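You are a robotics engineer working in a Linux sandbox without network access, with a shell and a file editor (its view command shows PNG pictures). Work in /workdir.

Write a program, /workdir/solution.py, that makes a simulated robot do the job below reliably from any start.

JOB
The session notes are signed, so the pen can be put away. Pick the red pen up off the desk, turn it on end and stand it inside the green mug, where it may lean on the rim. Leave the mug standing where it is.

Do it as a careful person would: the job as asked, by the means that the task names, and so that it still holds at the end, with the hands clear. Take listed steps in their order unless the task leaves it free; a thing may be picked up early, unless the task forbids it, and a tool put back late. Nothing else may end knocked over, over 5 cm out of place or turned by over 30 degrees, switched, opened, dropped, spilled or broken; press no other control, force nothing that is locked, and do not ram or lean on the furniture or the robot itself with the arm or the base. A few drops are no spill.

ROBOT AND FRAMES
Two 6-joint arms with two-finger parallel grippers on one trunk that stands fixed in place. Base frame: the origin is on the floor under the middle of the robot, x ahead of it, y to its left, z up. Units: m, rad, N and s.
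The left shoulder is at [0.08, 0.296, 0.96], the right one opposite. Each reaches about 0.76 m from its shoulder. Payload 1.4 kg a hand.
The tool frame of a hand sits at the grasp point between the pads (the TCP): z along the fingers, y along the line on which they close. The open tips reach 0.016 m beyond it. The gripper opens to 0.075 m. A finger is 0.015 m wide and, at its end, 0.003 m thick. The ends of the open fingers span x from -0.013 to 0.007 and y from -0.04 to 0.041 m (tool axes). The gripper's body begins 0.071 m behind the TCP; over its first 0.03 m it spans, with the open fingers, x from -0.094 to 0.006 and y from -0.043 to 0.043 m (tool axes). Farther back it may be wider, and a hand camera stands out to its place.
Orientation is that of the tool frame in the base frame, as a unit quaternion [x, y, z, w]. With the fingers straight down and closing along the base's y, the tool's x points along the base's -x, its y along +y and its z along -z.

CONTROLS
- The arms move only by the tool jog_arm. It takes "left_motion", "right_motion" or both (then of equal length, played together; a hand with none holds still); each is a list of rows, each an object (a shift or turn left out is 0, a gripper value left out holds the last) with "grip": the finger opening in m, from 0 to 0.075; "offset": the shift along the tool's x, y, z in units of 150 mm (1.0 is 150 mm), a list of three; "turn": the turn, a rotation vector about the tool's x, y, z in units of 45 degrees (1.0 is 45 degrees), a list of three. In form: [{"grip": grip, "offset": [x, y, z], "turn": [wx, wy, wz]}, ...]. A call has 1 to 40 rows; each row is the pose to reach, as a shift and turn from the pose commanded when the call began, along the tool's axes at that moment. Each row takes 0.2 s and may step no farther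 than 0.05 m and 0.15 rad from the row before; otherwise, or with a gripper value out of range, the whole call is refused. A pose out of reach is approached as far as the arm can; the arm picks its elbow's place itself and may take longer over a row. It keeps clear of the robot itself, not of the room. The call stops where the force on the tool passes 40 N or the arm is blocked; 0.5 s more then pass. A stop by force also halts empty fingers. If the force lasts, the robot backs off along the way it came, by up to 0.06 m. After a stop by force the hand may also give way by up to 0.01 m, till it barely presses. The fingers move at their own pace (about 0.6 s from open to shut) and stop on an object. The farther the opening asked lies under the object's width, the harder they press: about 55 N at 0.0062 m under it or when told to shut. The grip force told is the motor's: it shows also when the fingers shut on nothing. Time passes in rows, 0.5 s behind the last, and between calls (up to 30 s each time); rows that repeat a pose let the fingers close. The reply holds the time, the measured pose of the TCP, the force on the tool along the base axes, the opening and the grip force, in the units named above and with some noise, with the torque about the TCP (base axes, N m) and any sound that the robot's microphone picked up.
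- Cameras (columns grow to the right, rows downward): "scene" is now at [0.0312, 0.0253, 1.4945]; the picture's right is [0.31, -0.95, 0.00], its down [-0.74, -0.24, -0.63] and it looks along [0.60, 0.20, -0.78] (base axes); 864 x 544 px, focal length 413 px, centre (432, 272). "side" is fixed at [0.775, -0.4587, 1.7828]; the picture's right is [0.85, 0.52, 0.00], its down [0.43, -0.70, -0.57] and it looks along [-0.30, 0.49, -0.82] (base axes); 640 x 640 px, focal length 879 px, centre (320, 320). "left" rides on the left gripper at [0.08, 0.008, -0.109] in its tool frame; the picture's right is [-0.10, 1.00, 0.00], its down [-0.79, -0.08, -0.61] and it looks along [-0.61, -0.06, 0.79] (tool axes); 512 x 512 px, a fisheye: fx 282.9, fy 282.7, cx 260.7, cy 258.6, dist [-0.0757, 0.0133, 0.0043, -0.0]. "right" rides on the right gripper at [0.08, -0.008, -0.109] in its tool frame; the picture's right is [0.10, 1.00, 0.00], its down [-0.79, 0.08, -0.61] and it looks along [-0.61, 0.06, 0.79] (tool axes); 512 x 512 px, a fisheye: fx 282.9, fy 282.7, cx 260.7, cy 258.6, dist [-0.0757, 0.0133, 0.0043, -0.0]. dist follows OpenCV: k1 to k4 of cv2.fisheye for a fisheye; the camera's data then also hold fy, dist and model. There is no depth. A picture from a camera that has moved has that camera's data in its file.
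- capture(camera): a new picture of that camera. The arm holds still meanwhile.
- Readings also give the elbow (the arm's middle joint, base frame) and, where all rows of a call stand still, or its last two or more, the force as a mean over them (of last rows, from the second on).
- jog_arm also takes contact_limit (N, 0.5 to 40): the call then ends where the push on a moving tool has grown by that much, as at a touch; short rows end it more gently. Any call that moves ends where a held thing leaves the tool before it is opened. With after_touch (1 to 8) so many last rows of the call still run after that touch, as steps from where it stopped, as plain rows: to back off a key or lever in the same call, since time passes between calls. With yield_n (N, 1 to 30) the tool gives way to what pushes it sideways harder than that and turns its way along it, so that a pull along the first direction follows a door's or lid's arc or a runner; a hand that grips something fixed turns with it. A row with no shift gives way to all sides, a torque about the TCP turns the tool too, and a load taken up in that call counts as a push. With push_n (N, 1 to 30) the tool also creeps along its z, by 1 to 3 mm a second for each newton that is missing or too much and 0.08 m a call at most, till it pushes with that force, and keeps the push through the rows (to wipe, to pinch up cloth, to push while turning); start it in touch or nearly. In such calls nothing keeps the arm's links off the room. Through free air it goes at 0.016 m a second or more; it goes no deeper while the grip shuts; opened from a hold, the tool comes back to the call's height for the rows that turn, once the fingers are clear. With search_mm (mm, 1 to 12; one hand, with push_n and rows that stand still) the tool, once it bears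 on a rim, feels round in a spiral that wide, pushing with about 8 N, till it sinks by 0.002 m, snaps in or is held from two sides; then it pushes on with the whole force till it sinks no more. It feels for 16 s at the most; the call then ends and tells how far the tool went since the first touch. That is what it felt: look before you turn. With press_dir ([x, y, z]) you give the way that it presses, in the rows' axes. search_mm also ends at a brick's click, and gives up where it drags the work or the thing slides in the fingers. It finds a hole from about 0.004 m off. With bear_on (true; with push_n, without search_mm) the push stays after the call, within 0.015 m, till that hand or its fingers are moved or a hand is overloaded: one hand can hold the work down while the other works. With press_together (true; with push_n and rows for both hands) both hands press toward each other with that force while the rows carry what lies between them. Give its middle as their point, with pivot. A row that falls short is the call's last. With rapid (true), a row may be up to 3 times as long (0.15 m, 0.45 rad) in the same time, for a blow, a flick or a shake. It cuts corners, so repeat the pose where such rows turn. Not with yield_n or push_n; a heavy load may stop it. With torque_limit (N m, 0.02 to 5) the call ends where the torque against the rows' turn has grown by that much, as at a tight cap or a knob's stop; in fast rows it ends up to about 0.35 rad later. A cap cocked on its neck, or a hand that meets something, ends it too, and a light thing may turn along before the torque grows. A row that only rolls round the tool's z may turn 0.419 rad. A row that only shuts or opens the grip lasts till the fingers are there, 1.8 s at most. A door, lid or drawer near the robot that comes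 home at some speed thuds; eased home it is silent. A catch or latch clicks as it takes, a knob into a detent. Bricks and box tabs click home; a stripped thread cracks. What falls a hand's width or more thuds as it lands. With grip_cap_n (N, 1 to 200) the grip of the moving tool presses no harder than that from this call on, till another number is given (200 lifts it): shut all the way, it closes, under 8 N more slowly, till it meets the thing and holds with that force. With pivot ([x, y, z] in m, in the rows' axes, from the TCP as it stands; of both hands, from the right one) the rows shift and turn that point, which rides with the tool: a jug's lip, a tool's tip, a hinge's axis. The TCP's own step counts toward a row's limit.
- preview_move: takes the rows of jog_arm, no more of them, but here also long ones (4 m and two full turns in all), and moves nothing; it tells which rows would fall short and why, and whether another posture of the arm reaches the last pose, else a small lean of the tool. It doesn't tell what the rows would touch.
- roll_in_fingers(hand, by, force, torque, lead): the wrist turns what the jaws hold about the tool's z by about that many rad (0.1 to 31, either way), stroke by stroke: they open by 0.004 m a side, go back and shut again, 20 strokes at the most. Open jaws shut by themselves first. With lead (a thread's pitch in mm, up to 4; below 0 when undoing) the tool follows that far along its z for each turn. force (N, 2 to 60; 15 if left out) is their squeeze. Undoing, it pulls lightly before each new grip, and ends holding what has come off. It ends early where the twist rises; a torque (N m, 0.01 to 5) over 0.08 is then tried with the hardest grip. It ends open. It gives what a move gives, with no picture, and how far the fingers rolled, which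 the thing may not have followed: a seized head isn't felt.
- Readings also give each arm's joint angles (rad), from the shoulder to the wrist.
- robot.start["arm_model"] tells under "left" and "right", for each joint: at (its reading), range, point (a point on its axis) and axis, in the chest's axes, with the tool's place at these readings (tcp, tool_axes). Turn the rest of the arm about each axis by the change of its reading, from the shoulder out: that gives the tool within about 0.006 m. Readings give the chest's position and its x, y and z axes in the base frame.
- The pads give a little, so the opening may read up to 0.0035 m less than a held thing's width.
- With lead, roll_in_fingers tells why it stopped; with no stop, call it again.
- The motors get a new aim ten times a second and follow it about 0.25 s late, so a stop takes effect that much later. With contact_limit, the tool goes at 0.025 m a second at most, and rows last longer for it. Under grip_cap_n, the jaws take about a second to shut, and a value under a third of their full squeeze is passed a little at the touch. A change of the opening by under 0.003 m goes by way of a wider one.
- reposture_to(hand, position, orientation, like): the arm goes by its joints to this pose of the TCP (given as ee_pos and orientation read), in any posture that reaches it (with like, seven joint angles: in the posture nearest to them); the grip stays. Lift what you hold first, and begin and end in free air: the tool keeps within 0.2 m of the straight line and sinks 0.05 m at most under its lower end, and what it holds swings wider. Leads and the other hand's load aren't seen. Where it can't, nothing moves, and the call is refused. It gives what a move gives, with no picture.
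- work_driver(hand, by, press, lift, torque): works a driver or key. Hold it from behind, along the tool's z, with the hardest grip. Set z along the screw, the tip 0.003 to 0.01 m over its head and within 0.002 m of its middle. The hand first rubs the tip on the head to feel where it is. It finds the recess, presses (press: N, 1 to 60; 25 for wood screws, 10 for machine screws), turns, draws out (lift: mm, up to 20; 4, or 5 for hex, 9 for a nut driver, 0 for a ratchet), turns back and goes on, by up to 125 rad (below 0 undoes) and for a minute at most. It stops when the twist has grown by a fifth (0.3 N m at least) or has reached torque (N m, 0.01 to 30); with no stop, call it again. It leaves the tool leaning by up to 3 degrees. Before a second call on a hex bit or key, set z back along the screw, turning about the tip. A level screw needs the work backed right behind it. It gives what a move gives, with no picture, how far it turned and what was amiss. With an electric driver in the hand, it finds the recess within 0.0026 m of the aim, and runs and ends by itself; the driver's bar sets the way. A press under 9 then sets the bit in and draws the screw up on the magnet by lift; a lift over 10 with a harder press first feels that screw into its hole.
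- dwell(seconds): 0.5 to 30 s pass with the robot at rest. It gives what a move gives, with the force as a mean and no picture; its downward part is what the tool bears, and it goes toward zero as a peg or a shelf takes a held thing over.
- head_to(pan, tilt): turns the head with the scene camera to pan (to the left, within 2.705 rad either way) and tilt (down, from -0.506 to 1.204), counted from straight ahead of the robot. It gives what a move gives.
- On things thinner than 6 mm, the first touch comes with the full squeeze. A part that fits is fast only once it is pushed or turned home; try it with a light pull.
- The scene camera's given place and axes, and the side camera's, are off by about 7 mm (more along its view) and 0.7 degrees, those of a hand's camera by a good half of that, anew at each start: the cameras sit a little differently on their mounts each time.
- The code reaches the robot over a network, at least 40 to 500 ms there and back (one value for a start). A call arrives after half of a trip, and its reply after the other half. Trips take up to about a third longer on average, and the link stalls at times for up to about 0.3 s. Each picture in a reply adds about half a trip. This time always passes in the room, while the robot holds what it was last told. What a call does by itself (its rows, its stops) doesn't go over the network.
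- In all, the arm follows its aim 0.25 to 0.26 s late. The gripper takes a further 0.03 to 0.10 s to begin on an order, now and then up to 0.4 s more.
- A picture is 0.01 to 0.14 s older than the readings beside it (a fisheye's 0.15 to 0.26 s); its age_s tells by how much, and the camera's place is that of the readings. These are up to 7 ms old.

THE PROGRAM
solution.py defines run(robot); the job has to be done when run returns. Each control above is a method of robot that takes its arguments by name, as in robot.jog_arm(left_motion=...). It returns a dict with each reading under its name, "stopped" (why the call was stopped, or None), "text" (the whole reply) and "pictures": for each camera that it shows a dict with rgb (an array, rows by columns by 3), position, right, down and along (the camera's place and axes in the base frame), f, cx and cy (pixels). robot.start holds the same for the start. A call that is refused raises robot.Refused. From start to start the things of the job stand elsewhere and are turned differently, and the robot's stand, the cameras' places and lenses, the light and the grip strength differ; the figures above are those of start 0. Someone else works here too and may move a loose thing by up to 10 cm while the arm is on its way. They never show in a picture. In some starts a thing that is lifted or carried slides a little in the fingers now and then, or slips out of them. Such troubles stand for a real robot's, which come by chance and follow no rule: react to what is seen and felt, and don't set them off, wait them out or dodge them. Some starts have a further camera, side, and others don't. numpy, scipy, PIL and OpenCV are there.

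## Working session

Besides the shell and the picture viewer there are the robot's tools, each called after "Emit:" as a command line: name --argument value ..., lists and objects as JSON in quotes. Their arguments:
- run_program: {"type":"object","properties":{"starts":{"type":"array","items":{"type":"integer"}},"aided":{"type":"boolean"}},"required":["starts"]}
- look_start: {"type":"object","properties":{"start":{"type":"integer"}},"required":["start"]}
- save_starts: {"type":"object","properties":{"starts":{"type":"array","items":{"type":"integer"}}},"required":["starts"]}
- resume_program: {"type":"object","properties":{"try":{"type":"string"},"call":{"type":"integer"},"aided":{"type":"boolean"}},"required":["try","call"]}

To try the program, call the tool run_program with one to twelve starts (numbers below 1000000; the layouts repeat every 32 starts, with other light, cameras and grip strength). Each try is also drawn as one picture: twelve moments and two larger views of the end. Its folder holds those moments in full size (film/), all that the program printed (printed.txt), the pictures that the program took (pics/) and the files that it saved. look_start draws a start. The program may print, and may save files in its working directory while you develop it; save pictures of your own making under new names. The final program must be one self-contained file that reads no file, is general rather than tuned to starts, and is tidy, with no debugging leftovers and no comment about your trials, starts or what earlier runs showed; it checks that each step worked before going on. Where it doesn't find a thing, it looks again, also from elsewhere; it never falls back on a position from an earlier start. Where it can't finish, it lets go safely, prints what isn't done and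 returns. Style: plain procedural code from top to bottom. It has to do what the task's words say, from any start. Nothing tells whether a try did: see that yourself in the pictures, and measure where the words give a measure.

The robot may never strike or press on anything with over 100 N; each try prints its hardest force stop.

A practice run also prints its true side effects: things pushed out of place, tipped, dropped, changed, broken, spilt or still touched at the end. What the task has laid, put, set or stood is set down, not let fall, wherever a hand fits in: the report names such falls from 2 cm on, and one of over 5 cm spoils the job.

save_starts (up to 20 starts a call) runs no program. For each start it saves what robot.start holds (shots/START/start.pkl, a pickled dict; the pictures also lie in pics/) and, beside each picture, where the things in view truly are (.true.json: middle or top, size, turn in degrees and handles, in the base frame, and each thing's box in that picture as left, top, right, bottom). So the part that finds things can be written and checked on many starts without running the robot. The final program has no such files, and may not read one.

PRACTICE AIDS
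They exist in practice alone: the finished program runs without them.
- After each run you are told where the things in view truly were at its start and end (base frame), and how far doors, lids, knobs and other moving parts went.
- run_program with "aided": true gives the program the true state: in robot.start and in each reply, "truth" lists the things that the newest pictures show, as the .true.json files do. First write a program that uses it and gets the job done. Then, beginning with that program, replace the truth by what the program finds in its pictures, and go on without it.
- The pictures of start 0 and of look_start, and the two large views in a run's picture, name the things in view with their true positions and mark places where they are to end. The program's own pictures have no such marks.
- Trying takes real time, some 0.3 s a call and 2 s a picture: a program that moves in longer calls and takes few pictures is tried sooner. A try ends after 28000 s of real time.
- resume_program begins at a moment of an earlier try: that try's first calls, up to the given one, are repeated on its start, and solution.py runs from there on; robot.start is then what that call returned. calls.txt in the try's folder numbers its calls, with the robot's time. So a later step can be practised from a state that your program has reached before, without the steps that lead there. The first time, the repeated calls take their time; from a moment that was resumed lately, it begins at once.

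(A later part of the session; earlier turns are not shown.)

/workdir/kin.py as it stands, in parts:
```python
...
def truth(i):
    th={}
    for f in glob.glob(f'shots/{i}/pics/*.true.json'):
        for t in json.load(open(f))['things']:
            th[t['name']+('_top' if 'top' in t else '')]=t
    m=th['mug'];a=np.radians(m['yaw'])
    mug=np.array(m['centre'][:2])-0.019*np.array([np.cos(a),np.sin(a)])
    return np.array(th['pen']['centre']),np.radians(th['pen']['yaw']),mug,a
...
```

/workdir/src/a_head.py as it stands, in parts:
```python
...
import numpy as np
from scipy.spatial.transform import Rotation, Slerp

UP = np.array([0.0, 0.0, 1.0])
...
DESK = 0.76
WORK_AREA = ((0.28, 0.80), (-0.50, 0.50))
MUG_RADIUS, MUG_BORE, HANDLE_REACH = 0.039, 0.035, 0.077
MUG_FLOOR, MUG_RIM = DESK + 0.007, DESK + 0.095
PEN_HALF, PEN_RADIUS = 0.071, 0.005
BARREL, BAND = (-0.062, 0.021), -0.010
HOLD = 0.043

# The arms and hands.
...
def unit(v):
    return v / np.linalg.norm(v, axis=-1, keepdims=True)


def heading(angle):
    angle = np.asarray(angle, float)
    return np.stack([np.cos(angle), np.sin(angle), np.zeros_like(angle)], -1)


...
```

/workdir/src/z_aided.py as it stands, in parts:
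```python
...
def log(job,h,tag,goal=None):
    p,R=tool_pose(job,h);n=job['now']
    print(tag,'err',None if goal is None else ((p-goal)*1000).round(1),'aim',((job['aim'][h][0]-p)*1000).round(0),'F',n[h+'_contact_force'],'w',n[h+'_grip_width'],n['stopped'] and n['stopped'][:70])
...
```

View /workdir/pics/a.png

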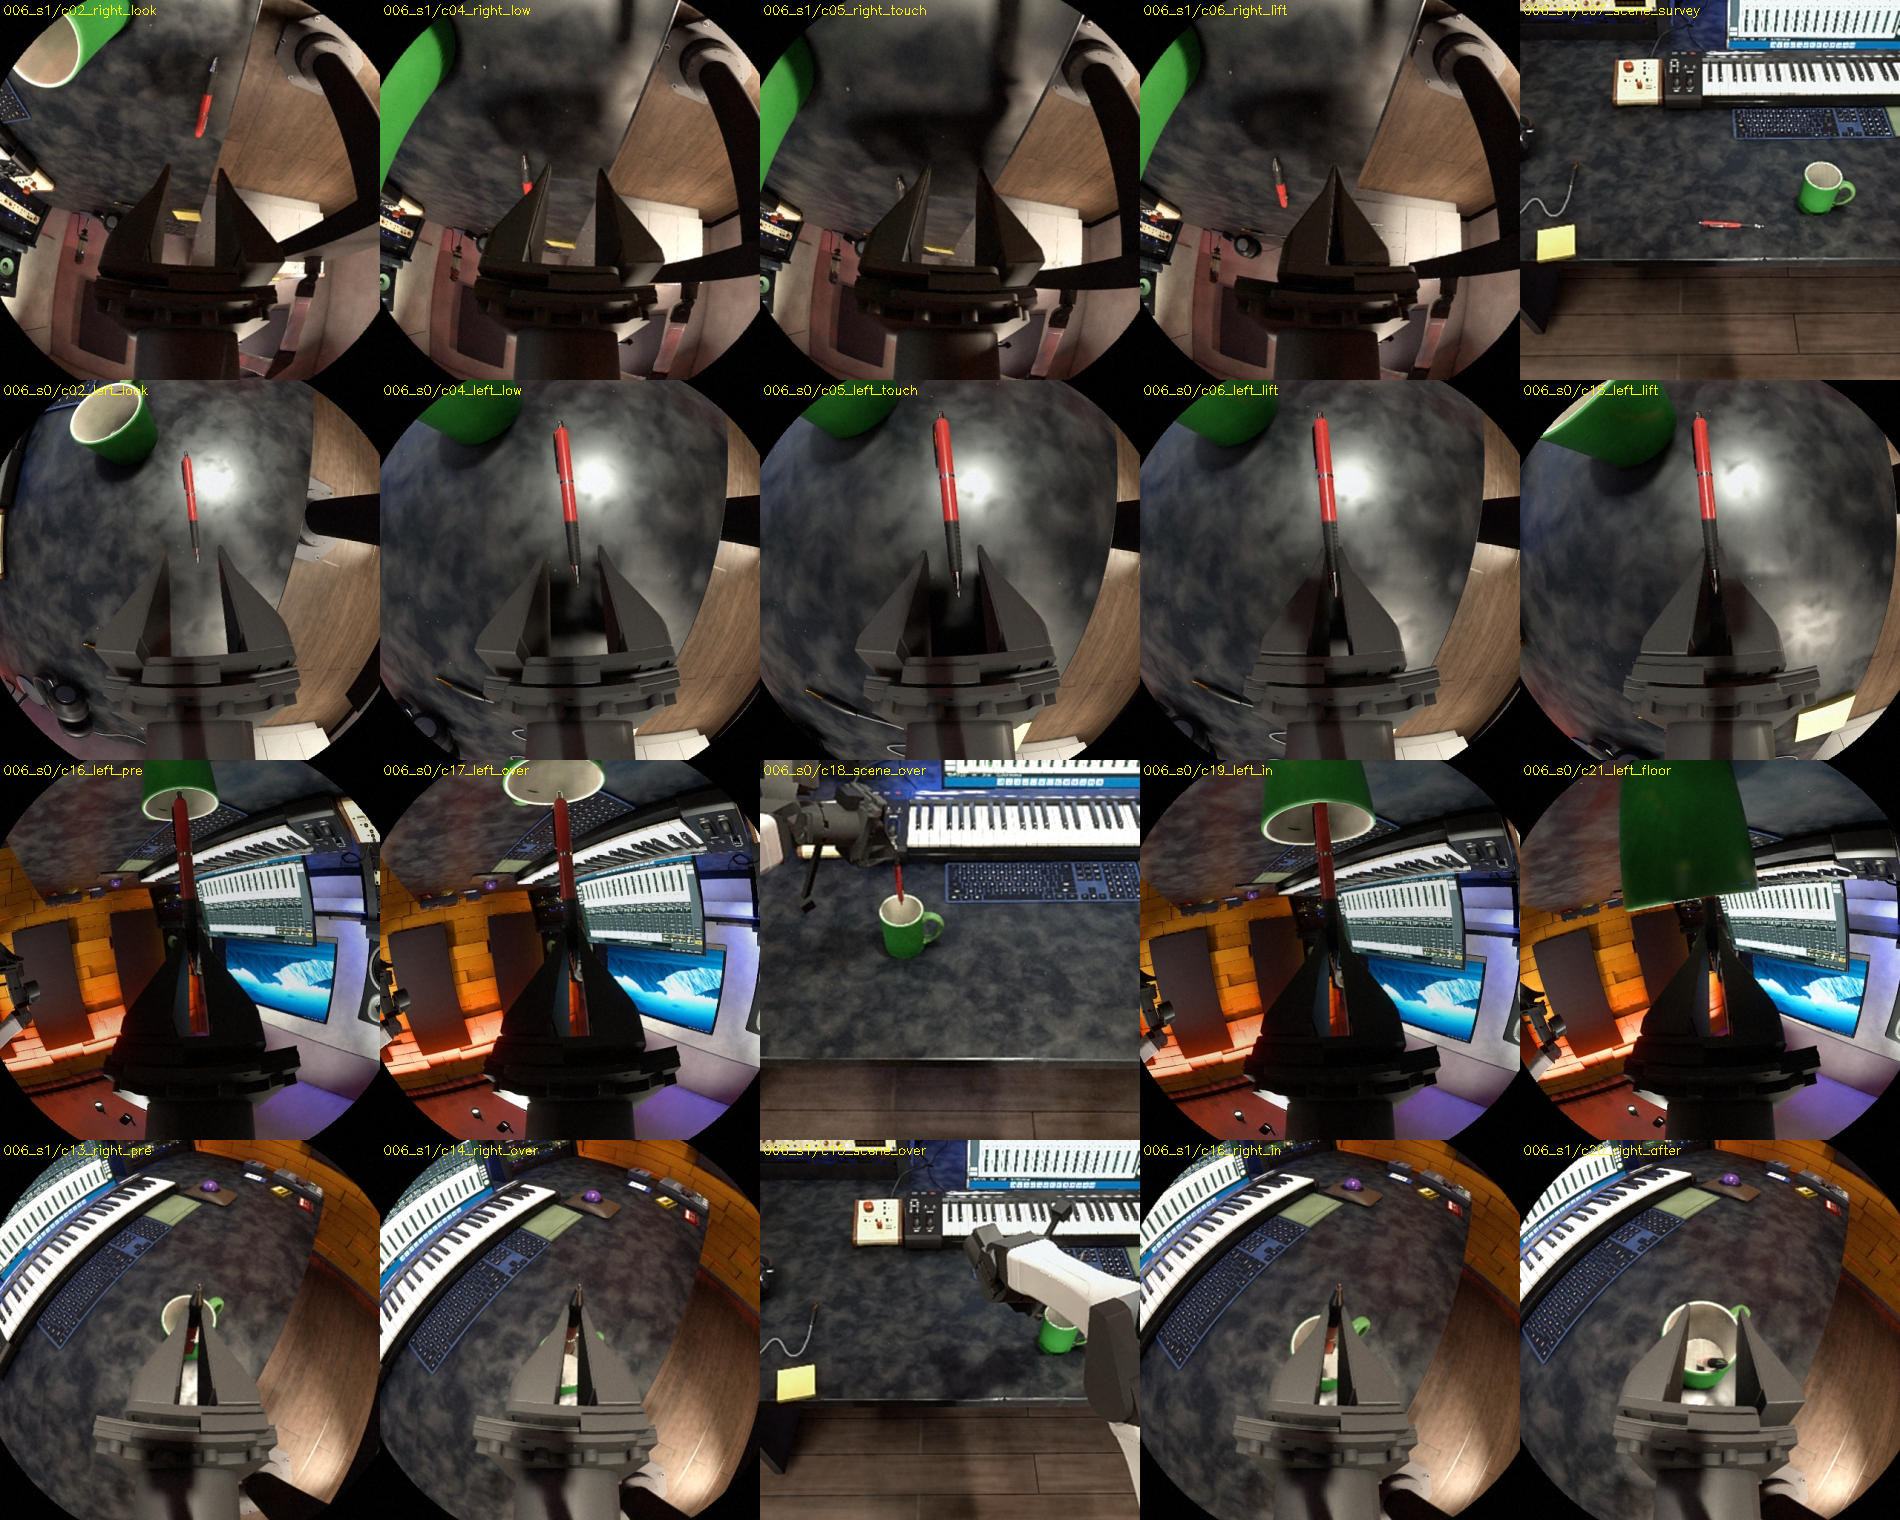

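```bash
cd /workdir; cat > src/d_see.py <<'E'
# ---------------------------------------------------------------- seeing

def camera_axes(picture):
    return np.array([picture["right"], picture["down"], picture["along"]])


def pixels_of(picture, points):
    """Where points of the base frame show in a picture."""
    seen = (points - picture["position"]) @ camera_axes(picture).T
    if "dist" in picture:
        off_axis = np.hypot(seen[..., 0], seen[..., 1]) + 1e-9
        angle = np.minimum(np.arctan2(off_axis, seen[..., 2]), 1.5)
        scale = angle * np.polyval([*picture["dist"][::-1], 1], angle ** 2) / off_axis
    else:
        scale = 1 / np.maximum(seen[..., 2], 1e-3)
    return seen[..., :2] * scale[..., None] * [picture["f"], picture.get("fy", picture["f"])] + [picture["cx"],
                                                                                                  picture["cy"]]


def rays_of(picture, pixels):
    """The directions, in the base frame, in which pixels look."""
    flat = (pixels - [picture["cx"], picture["cy"]]) / [picture["f"], picture.get("fy", picture["f"])]
    radius = np.linalg.norm(flat, axis=-1, keepdims=True) + 1e-9
    angle = np.arctan(radius)
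    if "dist" in picture:
        for _ in range(10):
            angle = radius / np.polyval([*picture["dist"][::-1], 1], angle ** 2)
    return np.concatenate([flat / radius * np.sin(angle), np.cos(angle)], -1) @ camera_axes(picture)


def in_picture(picture, pixels):
    """Whether pixels lie in the picture, and within a fisheye's circle."""
    height, width = picture["rgb"].shape[:2]
    inside = ((pixels >= 1) & (pixels <= [width - 2, height - 2])).all(-1)
    if "dist" in picture:
        inside &= np.linalg.norm(pixels - [picture["cx"], picture["cy"]], axis=-1) < 1.02 * picture["f"]
    return inside


def sample(picture, layer, points):
    """A layer of the picture, read off where a grid of points shows."""
    pixels = pixels_of(picture, points).astype(np.float32)
    return cv2.remap(layer, pixels[..., 0], pixels[..., 1], cv2.INTER_LINEAR)


def with_colours(picture):
    """The picture with layers that tell from 0 to 1 how red, how green and how pale each pixel is."""
    r, g, b = cv2.split(cv2.GaussianBlur(picture["rgb"].astype(np.float32), (0, 0), 0.7))
    low, high = np.minimum(np.minimum(r, g), b), np.maximum(np.maximum(r, g), b)
    redness = (r - np.maximum(g, b) - 1.2 * np.maximum(g - b - 0.12 * r, 0)) / (r + 20)
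    greenness = (g - np.maximum(r, b)) / (g + 12)
    paleness = np.minimum((high - 45) / 50, (low / (high + 1) - 0.4) / 0.15)
    return dict(picture, redness=redness, bright=(r + g + b) / 3, red=np.clip((redness - 0.15) / 0.2, 0, 1),
                green=np.clip((greenness - 0.1) / 0.2, 0, 1), pale=np.clip(paleness, 0, 1))


def in_work_area(points):
    (x_low, x_high), (y_low, y_high) = WORK_AREA
    return (points[..., 0] > x_low) & (points[..., 0] < x_high) & (points[..., 1] > y_low) & (points[..., 1] < y_high)


def desk_grid(step, height):
    (x_low, x_high), (y_low, y_high) = WORK_AREA
    x, y = np.meshgrid(np.arange(x_low, x_high, step), np.arange(y_low, y_high, step), indexing="ij")
    return np.stack([x, y, np.full_like(x, height)], -1)


def toward_point(picture, middle, way, length):
    """Evidence that the pen's point lies along way from the barrel's middle; below 0 if it lies the other way.
    The barrel's band is nearer to the point, and the dark grip goes on from that end."""
    share = np.linspace(-1, 1, 201)
    grid = (middle + share[:, None, None] * length * way
            + np.linspace(-0.012, 0.012, 25)[:, None] * np.cross(UP, way))
    redness = sample(picture, picture["redness"], grid)[:, 9:16].mean(1)
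    bright = np.log(sample(picture, picture["bright"], grid) + 10)
    band = (BAND - np.mean(BARREL)) / BARREL_LENGTH
    evidence = []
    for sign in (1, -1):
        off_band = abs(sign * share - band)
        dip = np.median(redness[(off_band > 0.06) & (off_band < 0.13)]) - redness[off_band < 0.04].min()
        grip = bright[(sign * share > 0.6) & (sign * share < 0.85)].mean(0)
        darker = min(grip[:3].mean(), grip[-3:].mean()) - np.sort(grip[7:18])[:5].mean()
        evidence.append(dip / 0.1 + np.clip(darker / 0.3, 0, 1))
    return evidence[0] - evidence[1]


def find_pen(picture, shortest=0.065):
    """The pen lying on the desk, from its red barrel, or None. sure tells how clearly its point was told from its
    other end, whole whether all of the barrel shows."""
    step = 0.001
    grid = desk_grid(step, DESK + PEN_RADIUS)
    red = sample(picture, picture["red"], grid)
    blobs = cv2.morphologyEx((red > 0.5).astype(np.uint8), cv2.MORPH_CLOSE, np.ones((11, 11), np.uint8))
    count, labels, stats, _ = cv2.connectedComponentsWithStats(blobs)
    best, pen = 0.0, None
    for label in range(1, count):
        if not 150 < stats[label, cv2.CC_STAT_AREA] < 3000:
            continue
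        points, weights = grid[labels == label], red[labels == label]
        centre = np.average(points, axis=0, weights=weights)
        spread, ways = np.linalg.eigh(np.cov((points - centre)[:, :2].T, aweights=weights))
        way = np.array([*ways[:, 1], 0.0])
        first, last = np.percentile((points - centre) @ way, [1, 99])
        length, width = (last - first) / 0.98, np.sqrt(12 * spread[0])
        sight = unit(centre - picture["position"])
        drawn_out = PEN_RADIUS * abs(sight @ way / sight[2])
        thickness = width * abs(sight[2]) / np.hypot(sight[2], sight @ np.cross(UP, way))
        if not (shortest < length - drawn_out < 0.105 and 0.004 < thickness < 0.017):
            continue
        merit = weights.mean() * np.exp(-((length - drawn_out - BARREL_LENGTH) / 0.03) ** 2)
        if merit > best:
            middle = centre + (first + last) / 2 * way
            evidence = toward_point(picture, middle, way, length - drawn_out)
            way = way if evidence >= 0 else -way
            best, pen = merit, dict(place=middle - np.mean(BARREL) * way, way=way, sure=abs(evidence),
                                    whole=length - drawn_out > 0.073, length=length - drawn_out, thickness=thickness)
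    return pen


def mug_shares(origin, rays, foot, soft):
    """How far each ray meets the outer wall, and the mouth, of a mug that stands at foot."""
    start = origin - foot
    down = np.minimum(rays[:, 2], -1e-3)
    to_rim, to_foot = (MUG_RIM - DESK - start[2]) / down, -start[2] / down
    nearest = np.clip(-(rays[:, :2] @ start[:2]) / ((rays[:, :2] ** 2).sum(1) + 1e-9), to_rim, to_foot)
    body = expit((MUG_RADIUS - np.linalg.norm(start[:2] + nearest[:, None] * rays[:, :2], axis=1)) / soft)
    mouth = expit((MUG_RADIUS - np.linalg.norm(start[:2] + to_rim[:, None] * rays[:, :2], axis=1)) / soft)
    return np.maximum(body - mouth, 0), mouth


def fit_mug(picture, guess, height_free):
    """The mug's foot near guess that best explains the green wall and the pale mouth, with the share of the wall and
    of the mouth that shows as it should and the area of each in the picture."""
    origin = picture["position"]
    ring = 1.7 * MUG_RADIUS * heading(np.radians(np.arange(0, 360, 15)))
    corners = pixels_of(picture, guess + np.vstack([ring - 0.015 * UP, ring + 0.115 * UP]))
    low = np.maximum(corners.min(0), 0).astype(int)
    high = np.minimum(corners.max(0), picture["rgb"].shape[1::-1]).astype(int)
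    if (high - low < 8).any():
        return guess, (0, 0), (0, 0)
    stride = max(1, int(np.sqrt(np.prod(high - low) / 7000)))
    pixels = np.stack(np.meshgrid(*[np.arange(a, b, stride) for a, b in zip(low, high)]), -1).reshape(-1, 2)
    pixels = pixels[in_picture(picture, pixels)]
    green, pale, red = (picture[layer][pixels[:, 1], pixels[:, 0]] for layer in ("green", "pale", "red"))
    rays, counted = rays_of(picture, pixels), 1 - red
    pale = pale * (1 - green)
    per_metre = picture["f"] / np.linalg.norm(guess + 0.07 * UP - origin)

    def misfit(mm, soft):
        wall, mouth = mug_shares(origin, rays, guess + mm / 1000, soft)
        score = (counted * (wall * (green - 0.5) + 0.6 * mouth * (pale - 0.5 - green))).sum()
        return -score * (stride / per_metre / MUG_RADIUS) ** 2 + (0.0003 if height_free else 1.0) * mm[2] ** 2

    mm = np.zeros(3)
    for soft, reach in ((0.003, 8.0), (0.0007, 3.0)):
        simplex = mm + np.vstack([np.zeros(3), np.diag([reach, reach, reach if height_free else 0.1])])
        mm = minimize(misfit, mm, args=(soft,), method="Nelder-Mead",
                      options=dict(initial_simplex=simplex, xatol=0.2, fatol=1e-3, maxfev=200)).x
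    foot = guess + mm / 1000
    wall, mouth = (share * counted for share in mug_shares(origin, rays, foot, 0.0007))
    shows = (wall @ green / (wall.sum() + 1), mouth @ pale / (mouth.sum() + 1))
    return foot, shows, tuple(share.sum() * (stride / per_metre) ** 2 for share in (wall, mouth))


def possible_handles(picture, foot):
    """The directions in which the mug's handle may stand: where it would show green, be hidden or be out of view."""
    angles = np.radians(np.arange(0, 360, 15))
    arc = np.radians(np.linspace(-65, 65, 9))
    points = (foot + heading(angles)[:, None] * (MUG_RADIUS + 0.032 * np.cos(arc))[:, None]
              + (0.052 + 0.029 * np.sin(arc))[:, None] * UP)
    reach = 2 * int(0.004 * picture["f"] / np.linalg.norm(foot - picture["position"])) + 3
    green = sample(picture, cv2.dilate(picture["green"], np.ones((reach, reach), np.uint8)), points)
    covered = sum(mug_shares(picture["position"], unit(points - picture["position"]).reshape(-1, 3), foot, 0.001))
    covered = np.maximum(covered.reshape(green.shape), ~in_picture(picture, pixels_of(picture, points)))
    shows = (green * (1 - covered)).sum(1)
    fits = np.maximum(green, covered).mean(1) > 0.85
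    if (shows * fits).max() > 3:
        fits &= shows > 0.6 * (shows * fits).max()
    return angles[fits] if fits.any() else angles


def find_mug(picture, height_free=False):
    """The mug, wherever in the work area it shows, or None."""
    feet = desk_grid(0.008, DESK).reshape(-1, 3)
    facing = np.arctan2(*(picture["position"] - feet)[:, 1::-1].T)
    wall = (feet[:, None, None] + 0.9 * MUG_RADIUS * heading(facing[:, None] + np.radians([-70, -35, 0, 35, 70]))[:, :, None]
            + np.outer([0.02, 0.05, 0.08], UP)).reshape(len(feet), -1, 3)
    beside = (feet[:, None, None] + 1.35 * MUG_RADIUS * heading(facing[:, None] + np.radians([-90, 90]))[:, :, None]
              + np.outer([0.02, 0.05, 0.08], UP)).reshape(len(feet), -1, 3)
    mouth = feet[:, None] + (MUG_RIM - DESK) * UP + 0.65 * MUG_RADIUS * heading(np.radians(np.arange(0, 360, 45)))
    green_wall = sample(picture, picture["green"], wall).mean(1)
    pale_mouth = sample(picture, picture["pale"] * (1 - picture["green"]), mouth).mean(1)
    score = green_wall * (1 + pale_mouth - sample(picture, picture["green"], beside).mean(1))
    if score.max() < 0.25:
        return None
    foot, shows, areas = fit_mug(picture, feet[score.argmax()], height_free)
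    if shows[0] < 0.75 or areas[0] < 0.001 or (shows[1] < 0.5 and areas[1] > 0.0005):
        return None
    return dict(place=foot, handles=possible_handles(picture, foot), shows=shows, areas=areas)


E
python3 - <<'E'
s=open('/workdir/src/a_head.py').read()
s=s.replace("from scipy.spatial.transform import Rotation, Slerp\n","from scipy.optimize import minimize\nfrom scipy.spatial.transform import Rotation, Slerp\nfrom scipy.special import expit\n")
s=s.replace("BARREL, BAND = (-0.062, 0.021), -0.010\n","BARREL, BAND = (-0.062, 0.021), -0.010\nBARREL_LENGTH = BARREL[1] - BARREL[0]\n")
open('/workdir/src/a_head.py','w').write(s)
E
cat > t_see.py <<'E'
import time,sys,pickle,json
exec(open('src/a_head.py').read()+open('src/d_see.py').read())
from kin import truth
np.set_printoptions(precision=2,suppress=True,linewidth=200)
cam=sys.argv[1]
for i in range(32):
    p,yaw,m,a=truth(i)
    pic=with_colours(pickle.load(open(f'shots/{i}/start.pkl','rb'))['pictures'][cam])
    t0=time.time();pen=find_pen(pic);mug=find_mug(pic);t1=time.time()-t0
    s='%2d '%i
    if pen:
        ok=pen['way']@heading(yaw);w=pen['way']*np.sign(ok)
        e=(pen['place']+np.mean(BARREL)*(pen['way']-w)-p)*1000
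        s+='pen %4.0f %4.0f yaw %4.1f %s sure %.1f len %.0f th %4.1f'%(e[0],e[1],np.degrees(np.cross(heading(yaw),w)[2]),'ok ' if ok>0 else 'BAD',pen['sure'],pen['length']*1000,pen['thickness']*1000)
    else: s+='%-50s'%'no pen'
    if mug:
        e=(mug['place'][:2]-m)*1000;d=np.degrees((mug['handles']-a+np.pi)%(2*np.pi)-np.pi)
        s+=' | mug %4.0f %4.0f shows %.2f %.2f handles %d off %.0f'%(*e,*mug['shows'],len(d),abs(d).min())
    print(s)
print(t1)
E
python3 t_see.py scene; python3 t_see.py side | cut -c1-110 | awk 'NR%3==0 || /BAD/ || /no pen/'
```

```text
 0 pen   -0   -4 yaw -2.5 ok  sure 0.8 len 84 th 16.5 | mug    1   -4 shows 0.95 0.99 handles 6 off 58
 1 pen   25   18 yaw  4.5 ok  sure 0.3 len 81 th 10.0 | mug   20   16 shows 0.95 0.99 handles 2 off 0
 2 pen    1   -4 yaw -2.1 ok  sure 0.7 len 84 th 14.7 | mug   -2   -4 shows 0.90 0.99 handles 2 off 145
 3 pen   -9   -7 yaw -2.5 ok  sure 0.5 len 84 th 12.9 | mug  -10   -8 shows 0.95 0.99 handles 2 off 5
 4 pen    3  -10 yaw -1.5 ok  sure 0.5 len 85 th 12.7 | mug    6  -13 shows 0.77 0.76 handles 7 off 4
 5 pen   -5    0 yaw  0.3 ok  sure 0.3 len 87 th 16.7
 6 no pen                                             | mug    5    5 shows 0.88 0.94 handles 3 off 11
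 7 pen    9    1 yaw -0.3 ok  sure 0.2 len 85 th 14.8 | mug    8    0 shows 0.94 0.94 handles 2 off 5
 8 pen    3    2 yaw  0.1 BAD sure 0.1 len 86 th 15.7
 9 no pen                                            
10 pen    6   -0 yaw -1.0 ok  sure 0.3 len 86 th 16.5 | mug    3   -5 shows 0.90 1.00 handles 6 off 47
11 pen   -5   -9 yaw -0.6 ok  sure 1.3 len 85 th 14.4 | mug   -3  -11 shows 0.85 0.93 handles 2 off 10
12 pen    1    4 yaw -0.2 ok  sure 0.7 len 85 th 14.6
13 pen   -4   11 yaw -3.3 ok  sure 0.2 len 79 th 14.2
14 pen    5    1 yaw -1.0 ok  sure 2.2 len 82 th 13.2 | mug   11   -4 shows 0.94 0.99 handles 4 off 71
15 pen    3   -8 yaw  0.6 ok  sure 1.5 len 82 th 12.7 | mug    4   -8 shows 0.91 0.83 handles 2 off 6
16 pen    3   -5 yaw  0.6 ok  sure 0.3 len 82 th 14.4 | mug    4   -3 shows 0.90 1.00 handles 1 off 1
17 pen    2   17 yaw  1.1 BAD sure 0.1 len 86 th 14.4 | mug    6   15 shows 0.96 0.99 handles 3 off 7
18 pen   10  -11 yaw  0.1 ok  sure 0.7 len 85 th 14.8
19 pen    7   -6 yaw  0.1 ok  sure 1.8 len 85 th 15.1 | mug   12   -6 shows 0.93 0.99 handles 7 off 6
20 no pen                                            
21 pen    0    5 yaw -2.5 ok  sure 0.9 len 80 th 14.0 | mug   -3    7 shows 0.95 0.82 handles 1 off 2
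22 pen   11   -1 yaw -1.4 ok  sure 3.1 len 86 th 14.3 | mug   18    0 shows 0.96 0.99 handles 3 off 5
23 pen    9   11 yaw  0.7 ok  sure 1.0 len 86 th 15.4
24 pen   -3    0 yaw -0.3 ok  sure 0.0 len 84 th 14.7 | mug   -1   -3 shows 0.93 0.99 handles 5 off 4
25 pen    6    2 yaw -0.5 ok  sure 0.6 len 85 th 15.5 | mug    4    2 shows 0.94 0.99 handles 1 off 4
26 pen   -3    1 yaw  0.1 ok  sure 0.0 len 84 th 15.9
27 pen    3   -5 yaw -1.0 ok  sure 2.3 len 85 th 14.2 | mug    7   -1 shows 0.95 0.96 handles 3 off 82
28 pen    8    3 yaw -0.3 ok  sure 1.4 len 86 th 15.2
29 pen   19  -11 yaw -2.8 ok  sure 0.1 len 79 th 14.5
30 pen   18    2 yaw -1.0 ok  sure 0.7 len 85 th 15.4 | mug   21    5 shows 0.96 0.99 handles 4 off 3
31 pen    2    9 yaw -0.3 ok  sure 0.8 len 86 th 13.7 | mug    0    8 shows 0.77 0.81 handles 4 off 1
0.10538411140441895
 2 pen   -6    1 yaw  0.4 ok  sure 3.8 len 81 th 11.9 | mug   -6    1 shows 0.87 0.86 handles 1 off 5
 5 pen   -2    1 yaw -0.8 ok  sure 2.5 len 83 th 13.5 | mug    1   -1 shows 0.86 0.99 handles 1 off 3
 8 pen   -3   -2 yaw -0.6 ok  sure 2.0 len 83 th 13.4 | mug   -8  -11 shows 0.95 0.99 handles 9 off 7
11 pen   -4    3 yaw -2.0 ok  sure 4.4 len 82 th 11.2 | mug   -4    2 shows 0.91 0.77 handles 2 off 5
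14 pen   -8  -12 yaw -0.9 ok  sure 0.7 len 82 th 13.2 | mug   -9  -14 shows 0.93 0.93 handles 3 off 4
17 pen   -2    8 yaw -0.7 ok  sure 2.7 len 80 th  9.9 | mug   -3    6 shows 0.83 0.93 handles 2 off 7
20 pen    6   -1 yaw  0.0 ok  sure 2.8 len 81 th 13.2 | mug    7   -3 shows 0.94 0.93 handles 1 off 0
23 pen   -2   -1 yaw -1.1 ok  sure 2.0 len 82 th 11.7 | mug   -5   -1 shows 0.93 0.96 handles 5 off 5
26 pen    2    1 yaw -0.7 ok  sure 2.0 len 82 th 11.8 | mug    3    1 shows 0.92 0.83 handles 2 off 5
29 pen  -20   -6 yaw -0.3 ok  sure 0.5 len 87 th 13.1 | mug  -22   -8 shows 0.95 0.96 handles 1 off 6
31 pen   17    6 yaw  1.1 BAD sure 0.5 len 82 th 13.7 | mug   16    6 shows 0.96 0.99 handles 1 off 1
0.17394542694091797
```

```bash
cd /workdir && ls -la . src && cat src/a_head.py src/b_plan.py
```

```text
.:
total 96
drwxr-xr-x  7 agent agent  4096 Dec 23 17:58 .
drwxr-xr-x 22 root  root   4096 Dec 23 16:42 ..
-rw-r--r--  1 agent agent   988 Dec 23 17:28 camu.py
-rw-r--r--  1 agent agent  2616 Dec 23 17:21 feas.py
-rw-r--r--  1 agent agent  1600 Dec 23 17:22 feas2.py
-rw-r--r--  1 agent agent  1340 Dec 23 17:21 kin.py
-rw-r--r--  1 agent agent  1424 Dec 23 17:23 lib0.py
-rw-r--r--  1 agent agent   704 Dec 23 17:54 mont.py
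drwxr-xr-x  2 agent agent  4096 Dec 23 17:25 pics
drwxr-xr-x  8 agent agent  4096 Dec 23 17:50 runs
drwxr-xr-x 34 agent agent  4096 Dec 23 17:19 shots
-rw-r--r--  1 agent agent 23501 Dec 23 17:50 solution.py
drwxr-xr-x  2 agent agent  4096 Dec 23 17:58 src
drwxr-xr-x  3 agent agent  4096 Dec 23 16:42 start0
-rw-r--r--  1 agent agent   717 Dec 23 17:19 summ.py
-rw-r--r--  1 agent agent   818 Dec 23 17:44 t24.py
-rw-r--r--  1 agent agent   619 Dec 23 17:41 t_opt.py
-rw-r--r--  1 agent agent  1661 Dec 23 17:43 t_plan.py
-rw-r--r--  1 agent agent  1005 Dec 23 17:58 t_see.py

src:
total 52
drwxr-xr-x 2 agent agent  4096 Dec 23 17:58 .
drwxr-xr-x 7 agent agent  4096 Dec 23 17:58 ..
-rw-r--r-- 1 agent agent  6216 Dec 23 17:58 a_head.py
-rw-r--r-- 1 agent agent  7983 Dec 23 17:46 b_plan.py
-rw-r--r-- 1 agent agent  4537 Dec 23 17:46 c_move.py
-rw-r--r-- 1 agent agent 11213 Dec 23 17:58 d_see.py
-rw-r--r-- 1 agent agent  4871 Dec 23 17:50 z_aided.py
"""Pick the red pen up off the desk and stand it in the green mug.

The pen is taken by one end with the hand tilted along it, so that tilting the hand the other way hangs the
pen upright under the hand's camera. Where neither arm can do both, the pen is first laid down turned.
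"""
import itertools

import cv2
import numpy as np
from scipy.optimize import minimize
from scipy.spatial.transform import Rotation, Slerp
from scipy.special import expit

UP = np.array([0.0, 0.0, 1.0])
HANDS = ("left", "right")

# The desk, the mug and the pen. Places on the pen count from its middle toward its point.
DESK = 0.76
WORK_AREA = ((0.28, 0.80), (-0.50, 0.50))
MUG_RADIUS, MUG_BORE, HANDLE_REACH = 0.039, 0.035, 0.077
MUG_FLOOR, MUG_RIM = DESK + 0.007, DESK + 0.095
PEN_HALF, PEN_RADIUS = 0.071, 0.005
BARREL, BAND = (-0.062, 0.021), -0.010
BARREL_LENGTH = BARREL[1] - BARREL[0]
HOLD = 0.043

# The arms and hands.
ARM_BASE = {"left": np.array([0.06, 0.3, 0.96]), "right": np.array([0.06, -0.3, 0.96])}
SHOULDER_OUT, UPPER_ARM, WRIST_LINK = 0.02, 0.264, 0.074
FOREARM, FOREARM_KINK = np.hypot(0.245, 0.06), np.arctan2(0.06, 0.245)
WRIST_TO_TCP = np.array([0.044, 0.0, 0.1663])
PARK = {"left": np.array([0.28, 0.45, 0.98]), "right": np.array([0.28, -0.45, 0.98])}
FINGERS_DOWN = np.diag([-1.0, 1.0, -1.0])
PINCH = np.array([0.0, 0.0, 0.011])
OPENING, SQUEEZE = 0.034, 25.0
LOOK_HEIGHT, LIFT, HOVER = 0.115, 0.05, 0.025


# ---------------------------------------------------------------- geometry

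def unit(v):
    return v / np.linalg.norm(v, axis=-1, keepdims=True)


def heading(angle):
    angle = np.asarray(angle, float)
    return np.stack([np.cos(angle), np.sin(angle), np.zeros_like(angle)], -1)


def turn_between(a, b):
    """The rotation vector that takes the orientation a to b, in a's axes."""
    return Rotation.from_matrix(a.T @ b).as_rotvec()


def hand_frame(pen_way, hand_side, slant):
    """The tool's axes when the pen runs out at the angle slant from its z: away from the hand's camera, or toward
    it if slant is below 0. hand_side is the normal of the pen on which the hand lies."""
    z = np.cos(slant) * pen_way - abs(np.sin(slant)) * hand_side
    x = -np.sin(slant) * pen_way - np.sign(slant) * np.cos(slant) * hand_side
    return np.stack([x, np.cross(z, x), z], -1)


def joints_for(hand, place, axes):
    """Joint angles (swing, shoulder, elbow, pitch, sideways, roll) for tool poses, and the reach left over."""
    wrist = place - axes @ WRIST_TO_TCP - ARM_BASE[hand]
    swing = np.arctan2(wrist[..., 1], wrist[..., 0])
    out, across = heading(swing), heading(swing + np.pi / 2)
    x, z = axes[..., 0], axes[..., 2]
    sideways = np.arcsin(np.clip((z * across).sum(-1), -1, 1))
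    dip = np.arctan2(-z[..., 2], (z * out).sum(-1))
    x_unrolled = -np.sin(dip)[..., None] * out - np.cos(dip)[..., None] * UP
    roll = np.arctan2((x * np.cross(z, x_unrolled)).sum(-1), (x * x_unrolled).sum(-1))
    a = np.hypot(wrist[..., 0], wrist[..., 1]) - SHOULDER_OUT - WRIST_LINK * np.cos(dip)
    b = wrist[..., 2] + WRIST_LINK * np.sin(dip)
    span = np.hypot(a, b)
    bend = np.arccos(np.clip((span ** 2 - UPPER_ARM ** 2 - FOREARM ** 2) / (2 * UPPER_ARM * FOREARM), -1, 1))
    shoulder = np.arctan2(a, b) - np.arctan2(FOREARM * np.sin(bend), UPPER_ARM + FOREARM * np.cos(bend))
    elbow = bend + FOREARM_KINK
    pitch = dip - shoulder - elbow + np.pi / 2
    return np.stack([swing, shoulder, elbow, pitch, sideways, roll], -1), UPPER_ARM + FOREARM - span


def poses_for(hand, joints):
    """The tool's places and axes for rows of joint angles."""
    swing, shoulder, elbow, pitch, sideways, roll = (joints[:, k, None] for k in range(6))
    out, across = heading(swing[:, 0]), heading(swing[:, 0] + np.pi / 2)
    fore = shoulder + elbow - FOREARM_KINK
    dip = shoulder + elbow + pitch - np.pi / 2
    ahead = np.cos(dip) * out - np.sin(dip) * UP
    wrist = (ARM_BASE[hand] + (SHOULDER_OUT + UPPER_ARM * np.sin(shoulder) + FOREARM * np.sin(fore)) * out
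             + (UPPER_ARM * np.cos(shoulder) + FOREARM * np.cos(fore)) * UP + WRIST_LINK * ahead)
    z = np.cos(sideways) * ahead + np.sin(sideways) * across
    x_unrolled = -np.sin(dip) * out - np.cos(dip) * UP
    x = np.cos(roll) * x_unrolled + np.sin(roll) * np.cross(z, x_unrolled)
    axes = np.stack([x, np.cross(z, x), z], -1)
    return wrist + axes @ WRIST_TO_TCP, axes


def leeway(hand, place, axes):
    """How far tool poses lie from the arm's limits, in rad; below 0 they are out of reach."""
    q, reach_left = joints_for(hand, place, axes)
    return np.minimum.reduce([reach_left / 0.12, 2.7 - q[..., 2], 1.536 - abs(q[..., 3]), 1.35 - abs(q[..., 4]),
                              2.059 - abs(q[..., 5])])


def hand_outline():
    """Points on the outside of the half open hand, its camera and its wrist, in the tool frame."""
    half = OPENING / 2
    points = []
    for side in (-1, 1):
        for x, y in ((0.02, half), (-0.045, half), (0.0, half + 0.04), (-0.045, half + 0.04)):
            points += list(np.linspace([np.clip(x, -0.013, 0.007), side * (half + 0.003), 0.016],
                                       [x, side * y, -0.064], 5))
    points += itertools.product((-0.094, -0.044, 0.006), (-0.055, 0, 0.055), (-0.071, -0.101))
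    points += itertools.product((-0.08, -0.01), (-0.035, 0.035), (-0.14, -0.2))
    points += itertools.product((0.062, 0.1), (-0.022, 0.022), (-0.092, -0.13))
    return np.array(points)


HAND = hand_outline()


def to_base(place, axes, points):
    """Tool frame points in the base frame, for one pose or many."""
    return place[..., None, :] + points @ np.swapaxes(axes, -1, -2)


def gap_to_mug(points, mug):
    """The least distance of each set of points from the mug, with its handle wherever that may be."""
    offset = points[..., :2] - mug["place"][:2]
    above = points[..., 2] - MUG_RIM
    gap = np.hypot(np.maximum(np.linalg.norm(offset, axis=-1) - MUG_RADIUS, 0), np.maximum(above, 0))
    for way in heading(mug["handles"]):
        aside = np.linalg.norm(offset - (HANDLE_REACH - 0.02) * way[:2], axis=-1) - 0.02
        gap = np.minimum(gap, np.hypot(np.maximum(aside, 0), np.maximum(above + 0.008, 0)))
    return gap.min(-1)


# ---------------------------------------------------------------- planning

def grasp_pose(pen, grasp):
    """The tool pose at which the finger ends pinch the lying pen as the grasp says."""
    way = grasp["end"] * pen["way"]
    held_way = np.cos(grasp["skew"]) * way + np.sin(grasp["skew"]) * np.cross(UP, way)
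    side = np.cos(grasp["cant"]) * UP + np.sin(grasp["cant"]) * np.cross(UP, held_way)
    axes = hand_frame(held_way, side, grasp["slant"])
    return pen["place"] - grasp["hold"] * way - axes @ PINCH, axes


def grasp_leeway(pen, mug, grasp):
    """How easy a grasp is: the joints' leeway at the pen and above it, less if the hand comes near the mug."""
    place, axes = grasp_pose(pen, grasp)
    places = place[..., None, :] + np.outer([0.0, 0.03, 0.06], UP)
    axes = np.broadcast_to(axes[..., None, :, :], places.shape + (3,))
    gap = gap_to_mug(to_base(places, axes, HAND), mug).min(-1)
    return np.minimum(leeway(grasp["hand"], places, axes).min(-1), (gap - 0.012) * 12)


def insertion_places(mug, axes, slant, length):
    """The tool's places with the pen's low end over the mug's middle, and with it on the mug's floor."""
    way_in_hand = np.array([-np.sin(slant), 0.0, np.cos(slant)])
    way = axes @ way_in_hand
    to_end = axes @ (PINCH + length * way_in_hand)
    over = mug["place"] + (MUG_RIM - DESK + HOVER) * UP
    floor = mug["place"] + (MUG_FLOOR - DESK) * UP + (way / -way[..., 2:] + UP) * (MUG_RIM - MUG_FLOOR) / 2
    return over - to_end, floor - to_end


def best_insertion(hand, mug, slant, length):
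    """The hand's orientation for standing the pen in the mug, as upright as the arm allows, and its merit."""
    leans = [(0.0, 0.0)] + list(itertools.product(np.radians([8, 15, 21]), np.radians(np.arange(0, 360, 30))))
    lean, toward = np.repeat(np.array(leans), 72, axis=0).T
    way = np.sin(lean)[:, None] * heading(toward) - np.cos(lean)[:, None] * UP
    side = heading(np.tile(np.radians(np.arange(0, 360, 5)), len(leans)))
    axes = hand_frame(way, unit(side - (side * way).sum(-1, keepdims=True) * way), slant)
    over, down = insertion_places(mug, axes, slant, length)
    body = to_base(down, axes, HAND[HAND[:, 2] < -0.04])
    gap = np.minimum(gap_to_mug(body, mug), body[..., 2].min(-1) - DESK)
    free = np.minimum.reduce([leeway(hand, over, axes), leeway(hand, down, axes), (gap - 0.012) * 12])
    merit = np.minimum(free, 0.2) - 0.9 * lean ** 2 + 0.02 * free
    best = merit.argmax()
    return axes[best], free[best], merit[best]


def end_grasps():
    """All grasps by an end of the pen that leave enough of it free to reach the mug's floor."""
    return [dict(hand=hand, end=end, slant=np.radians(slant), cant=np.radians(cant), skew=np.radians(skew), hold=HOLD)
            for hand, end, slant, cant, skew in itertools.product(
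                HANDS, (1, -1), (55, 62, 70, -65, -75, -85), (0, -6, 6), (0, -12, 12))]


def direct_options(pen, mug):
    """The end grasps, each with its leeway and its merit from the desk to the mug, for one pen or many."""
    insertions = {}
    for grasp in end_grasps():
        key = grasp["hand"], grasp["slant"]
        if key not in insertions:
            insertions[key] = best_insertion(grasp["hand"], mug, grasp["slant"], PEN_HALF + HOLD)
        _, free_at_mug, merit_at_mug = insertions[key]
        free = grasp_leeway(pen, mug, grasp)
        merit = np.minimum(free, 0.25) - 4 * grasp["cant"] ** 2 - 2 * grasp["skew"] ** 2 + 0.02 * np.minimum(free, 1.0)
        yield grasp, np.minimum(free, free_at_mug), np.minimum(merit, merit_at_mug) + 0.3 * (merit + merit_at_mug)


def plan_turning(pen, mug):
    """A grasp near the pen's middle, and a place close by to lay it from which it can go into the mug."""
    shifts = [np.zeros(3)] + [far * heading(a) for far in (0.035, 0.07, 0.11) for a in np.radians(np.arange(0, 360, 45))]
    turns = np.radians(np.arange(-90, 91, 15))
    shift = np.repeat(np.array(shifts), len(turns), axis=0)
    turn = np.tile(turns, len(shifts))
    laid = dict(place=pen["place"] + shift, way=heading(np.arctan2(pen["way"][1], pen["way"][0]) + turn))
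    along = np.linspace(-PEN_HALF, PEN_HALF, 7)[:, None]
    points = laid["place"][:, None] + along * laid["way"][:, None]
    nearest_front = min(0.50, (pen["place"] + along * pen["way"])[:, 0].min())
    fits = ((gap_to_mug(points, mug) > 0.035) & (points[..., 0].min(-1) >= nearest_front)
            & (points[..., 0].max(-1) < 0.70) & (abs(points[..., 1]).max(-1) < 0.30))
    afterwards = np.max([merit - 10 * np.maximum(0.16 - free, 0) for grasp, free, merit in direct_options(laid, mug)
                         if grasp["skew"] == 0], axis=0)
    worth = np.where(fits, afterwards - 0.6 * np.linalg.norm(shift, axis=1) - 0.03 * abs(turn), -np.inf)
    kept = np.argsort(-worth)[:120]
    laid, worth = {key: value[kept] for key, value in laid.items()}, worth[kept]
    best, plan = -np.inf, None
    for hand, end, slant, cant, hold in itertools.product(HANDS, (1, -1), (51, 57, 65, 77, 90, 103, 115),
                                                          (0, -6, 6, -12, 12, -18, 18), (0.0, -0.04, 0.04)):
        straight = dict(hand=hand, end=end, slant=np.radians(slant), cant=np.radians(cant), skew=0.0, hold=hold)
        grasps = [dict(straight, skew=skew) for skew in np.radians([0, -15, 15, -30, 30])]
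        here = [(1.5 * min(free, 0.25) - grasp["skew"] ** 2, grasp)
                for grasp in grasps if (free := grasp_leeway(pen, mug, grasp)) > 0.03]
        if not here:
            continue
        merit_here, grasp = max(here, key=lambda option: option[0])
        free = grasp_leeway(laid, mug, straight)
        merit = worth + merit_here + np.minimum(free, 0.2) - 3 * grasp["cant"] ** 2 - abs(hold)
        merit -= 0.3 * max(0.0, np.radians(75) - grasp["slant"])
        merit[free < 0.05] = -np.inf
        k = merit.argmax()
        if merit[k] > best:
            best, plan = merit[k], dict(grasp, lay_at=dict(place=laid["place"][k], way=laid["way"][k]))
    return plan


def plan_grasp(pen, mug, earlier=None):
    """The best grasp, or None. An earlier choice is kept to while it is nearly as good."""
    options = list(direct_options(pen, mug))
    if earlier:
        options = [(g, free, merit + 0.08 * (g["hand"] == earlier["hand"] and g["end"] == earlier["end"]))
                   for g, free, merit in options]
    for least in (0.08 if earlier and "lay_at" not in earlier else 0.13, 0.02):
        usable = [option for option in options if option[1] >= least]
        grasp = max(usable, key=lambda option: option[2])[0] if usable else plan_turning(pen, mug)
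        if grasp:
            return grasp
    return None


def plan_path(hand, start, goal, mug, load):
    """Tool poses from start to goal that stay in reach and keep the hand and its load off the desk and the mug."""
    t = np.linspace(0, 1, 41)[:, None]
    first, last = joints_for(hand, *start)[0], joints_for(hand, *goal)[0]
    by_joints, axes = poses_for(hand, first + t * (last - first))
    by_joints += (1 - t) * (start[0] - by_joints[0]) + t * (goal[0] - by_joints[-1])
    straight = start[0] + t * (goal[0] - start[0])
    arch = np.sin(np.pi / 2 * np.minimum(1, 3 * np.minimum(t, 1 - t))) * UP
    outline = np.vstack([HAND, load])
    best, path = -np.inf, None
    for rise, share in itertools.product(np.arange(0, 0.16, 0.025), (0.0, 0.5, 1.0)):
        places = straight + share * (by_joints - straight) + rise * arch
        points = to_base(places, axes, outline)
        gap = np.minimum(gap_to_mug(points, mug), points[..., 2].min(-1) - DESK)
        wanted = np.minimum(0.04, np.minimum(gap[0] + 0.1 * t, gap[-1] + 0.1 * (1 - t)))[:, 0]
        free = leeway(hand, places, axes)
        merit = (20 * (gap - wanted).min() + 2 * min(0.0, free.min() - min(0.08, free[0], free[-1]))
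                 - 0.2 * rise - 0.01 * share)
        if merit > best:
            best, path = merit, list(zip(places, axes))
    return path
```

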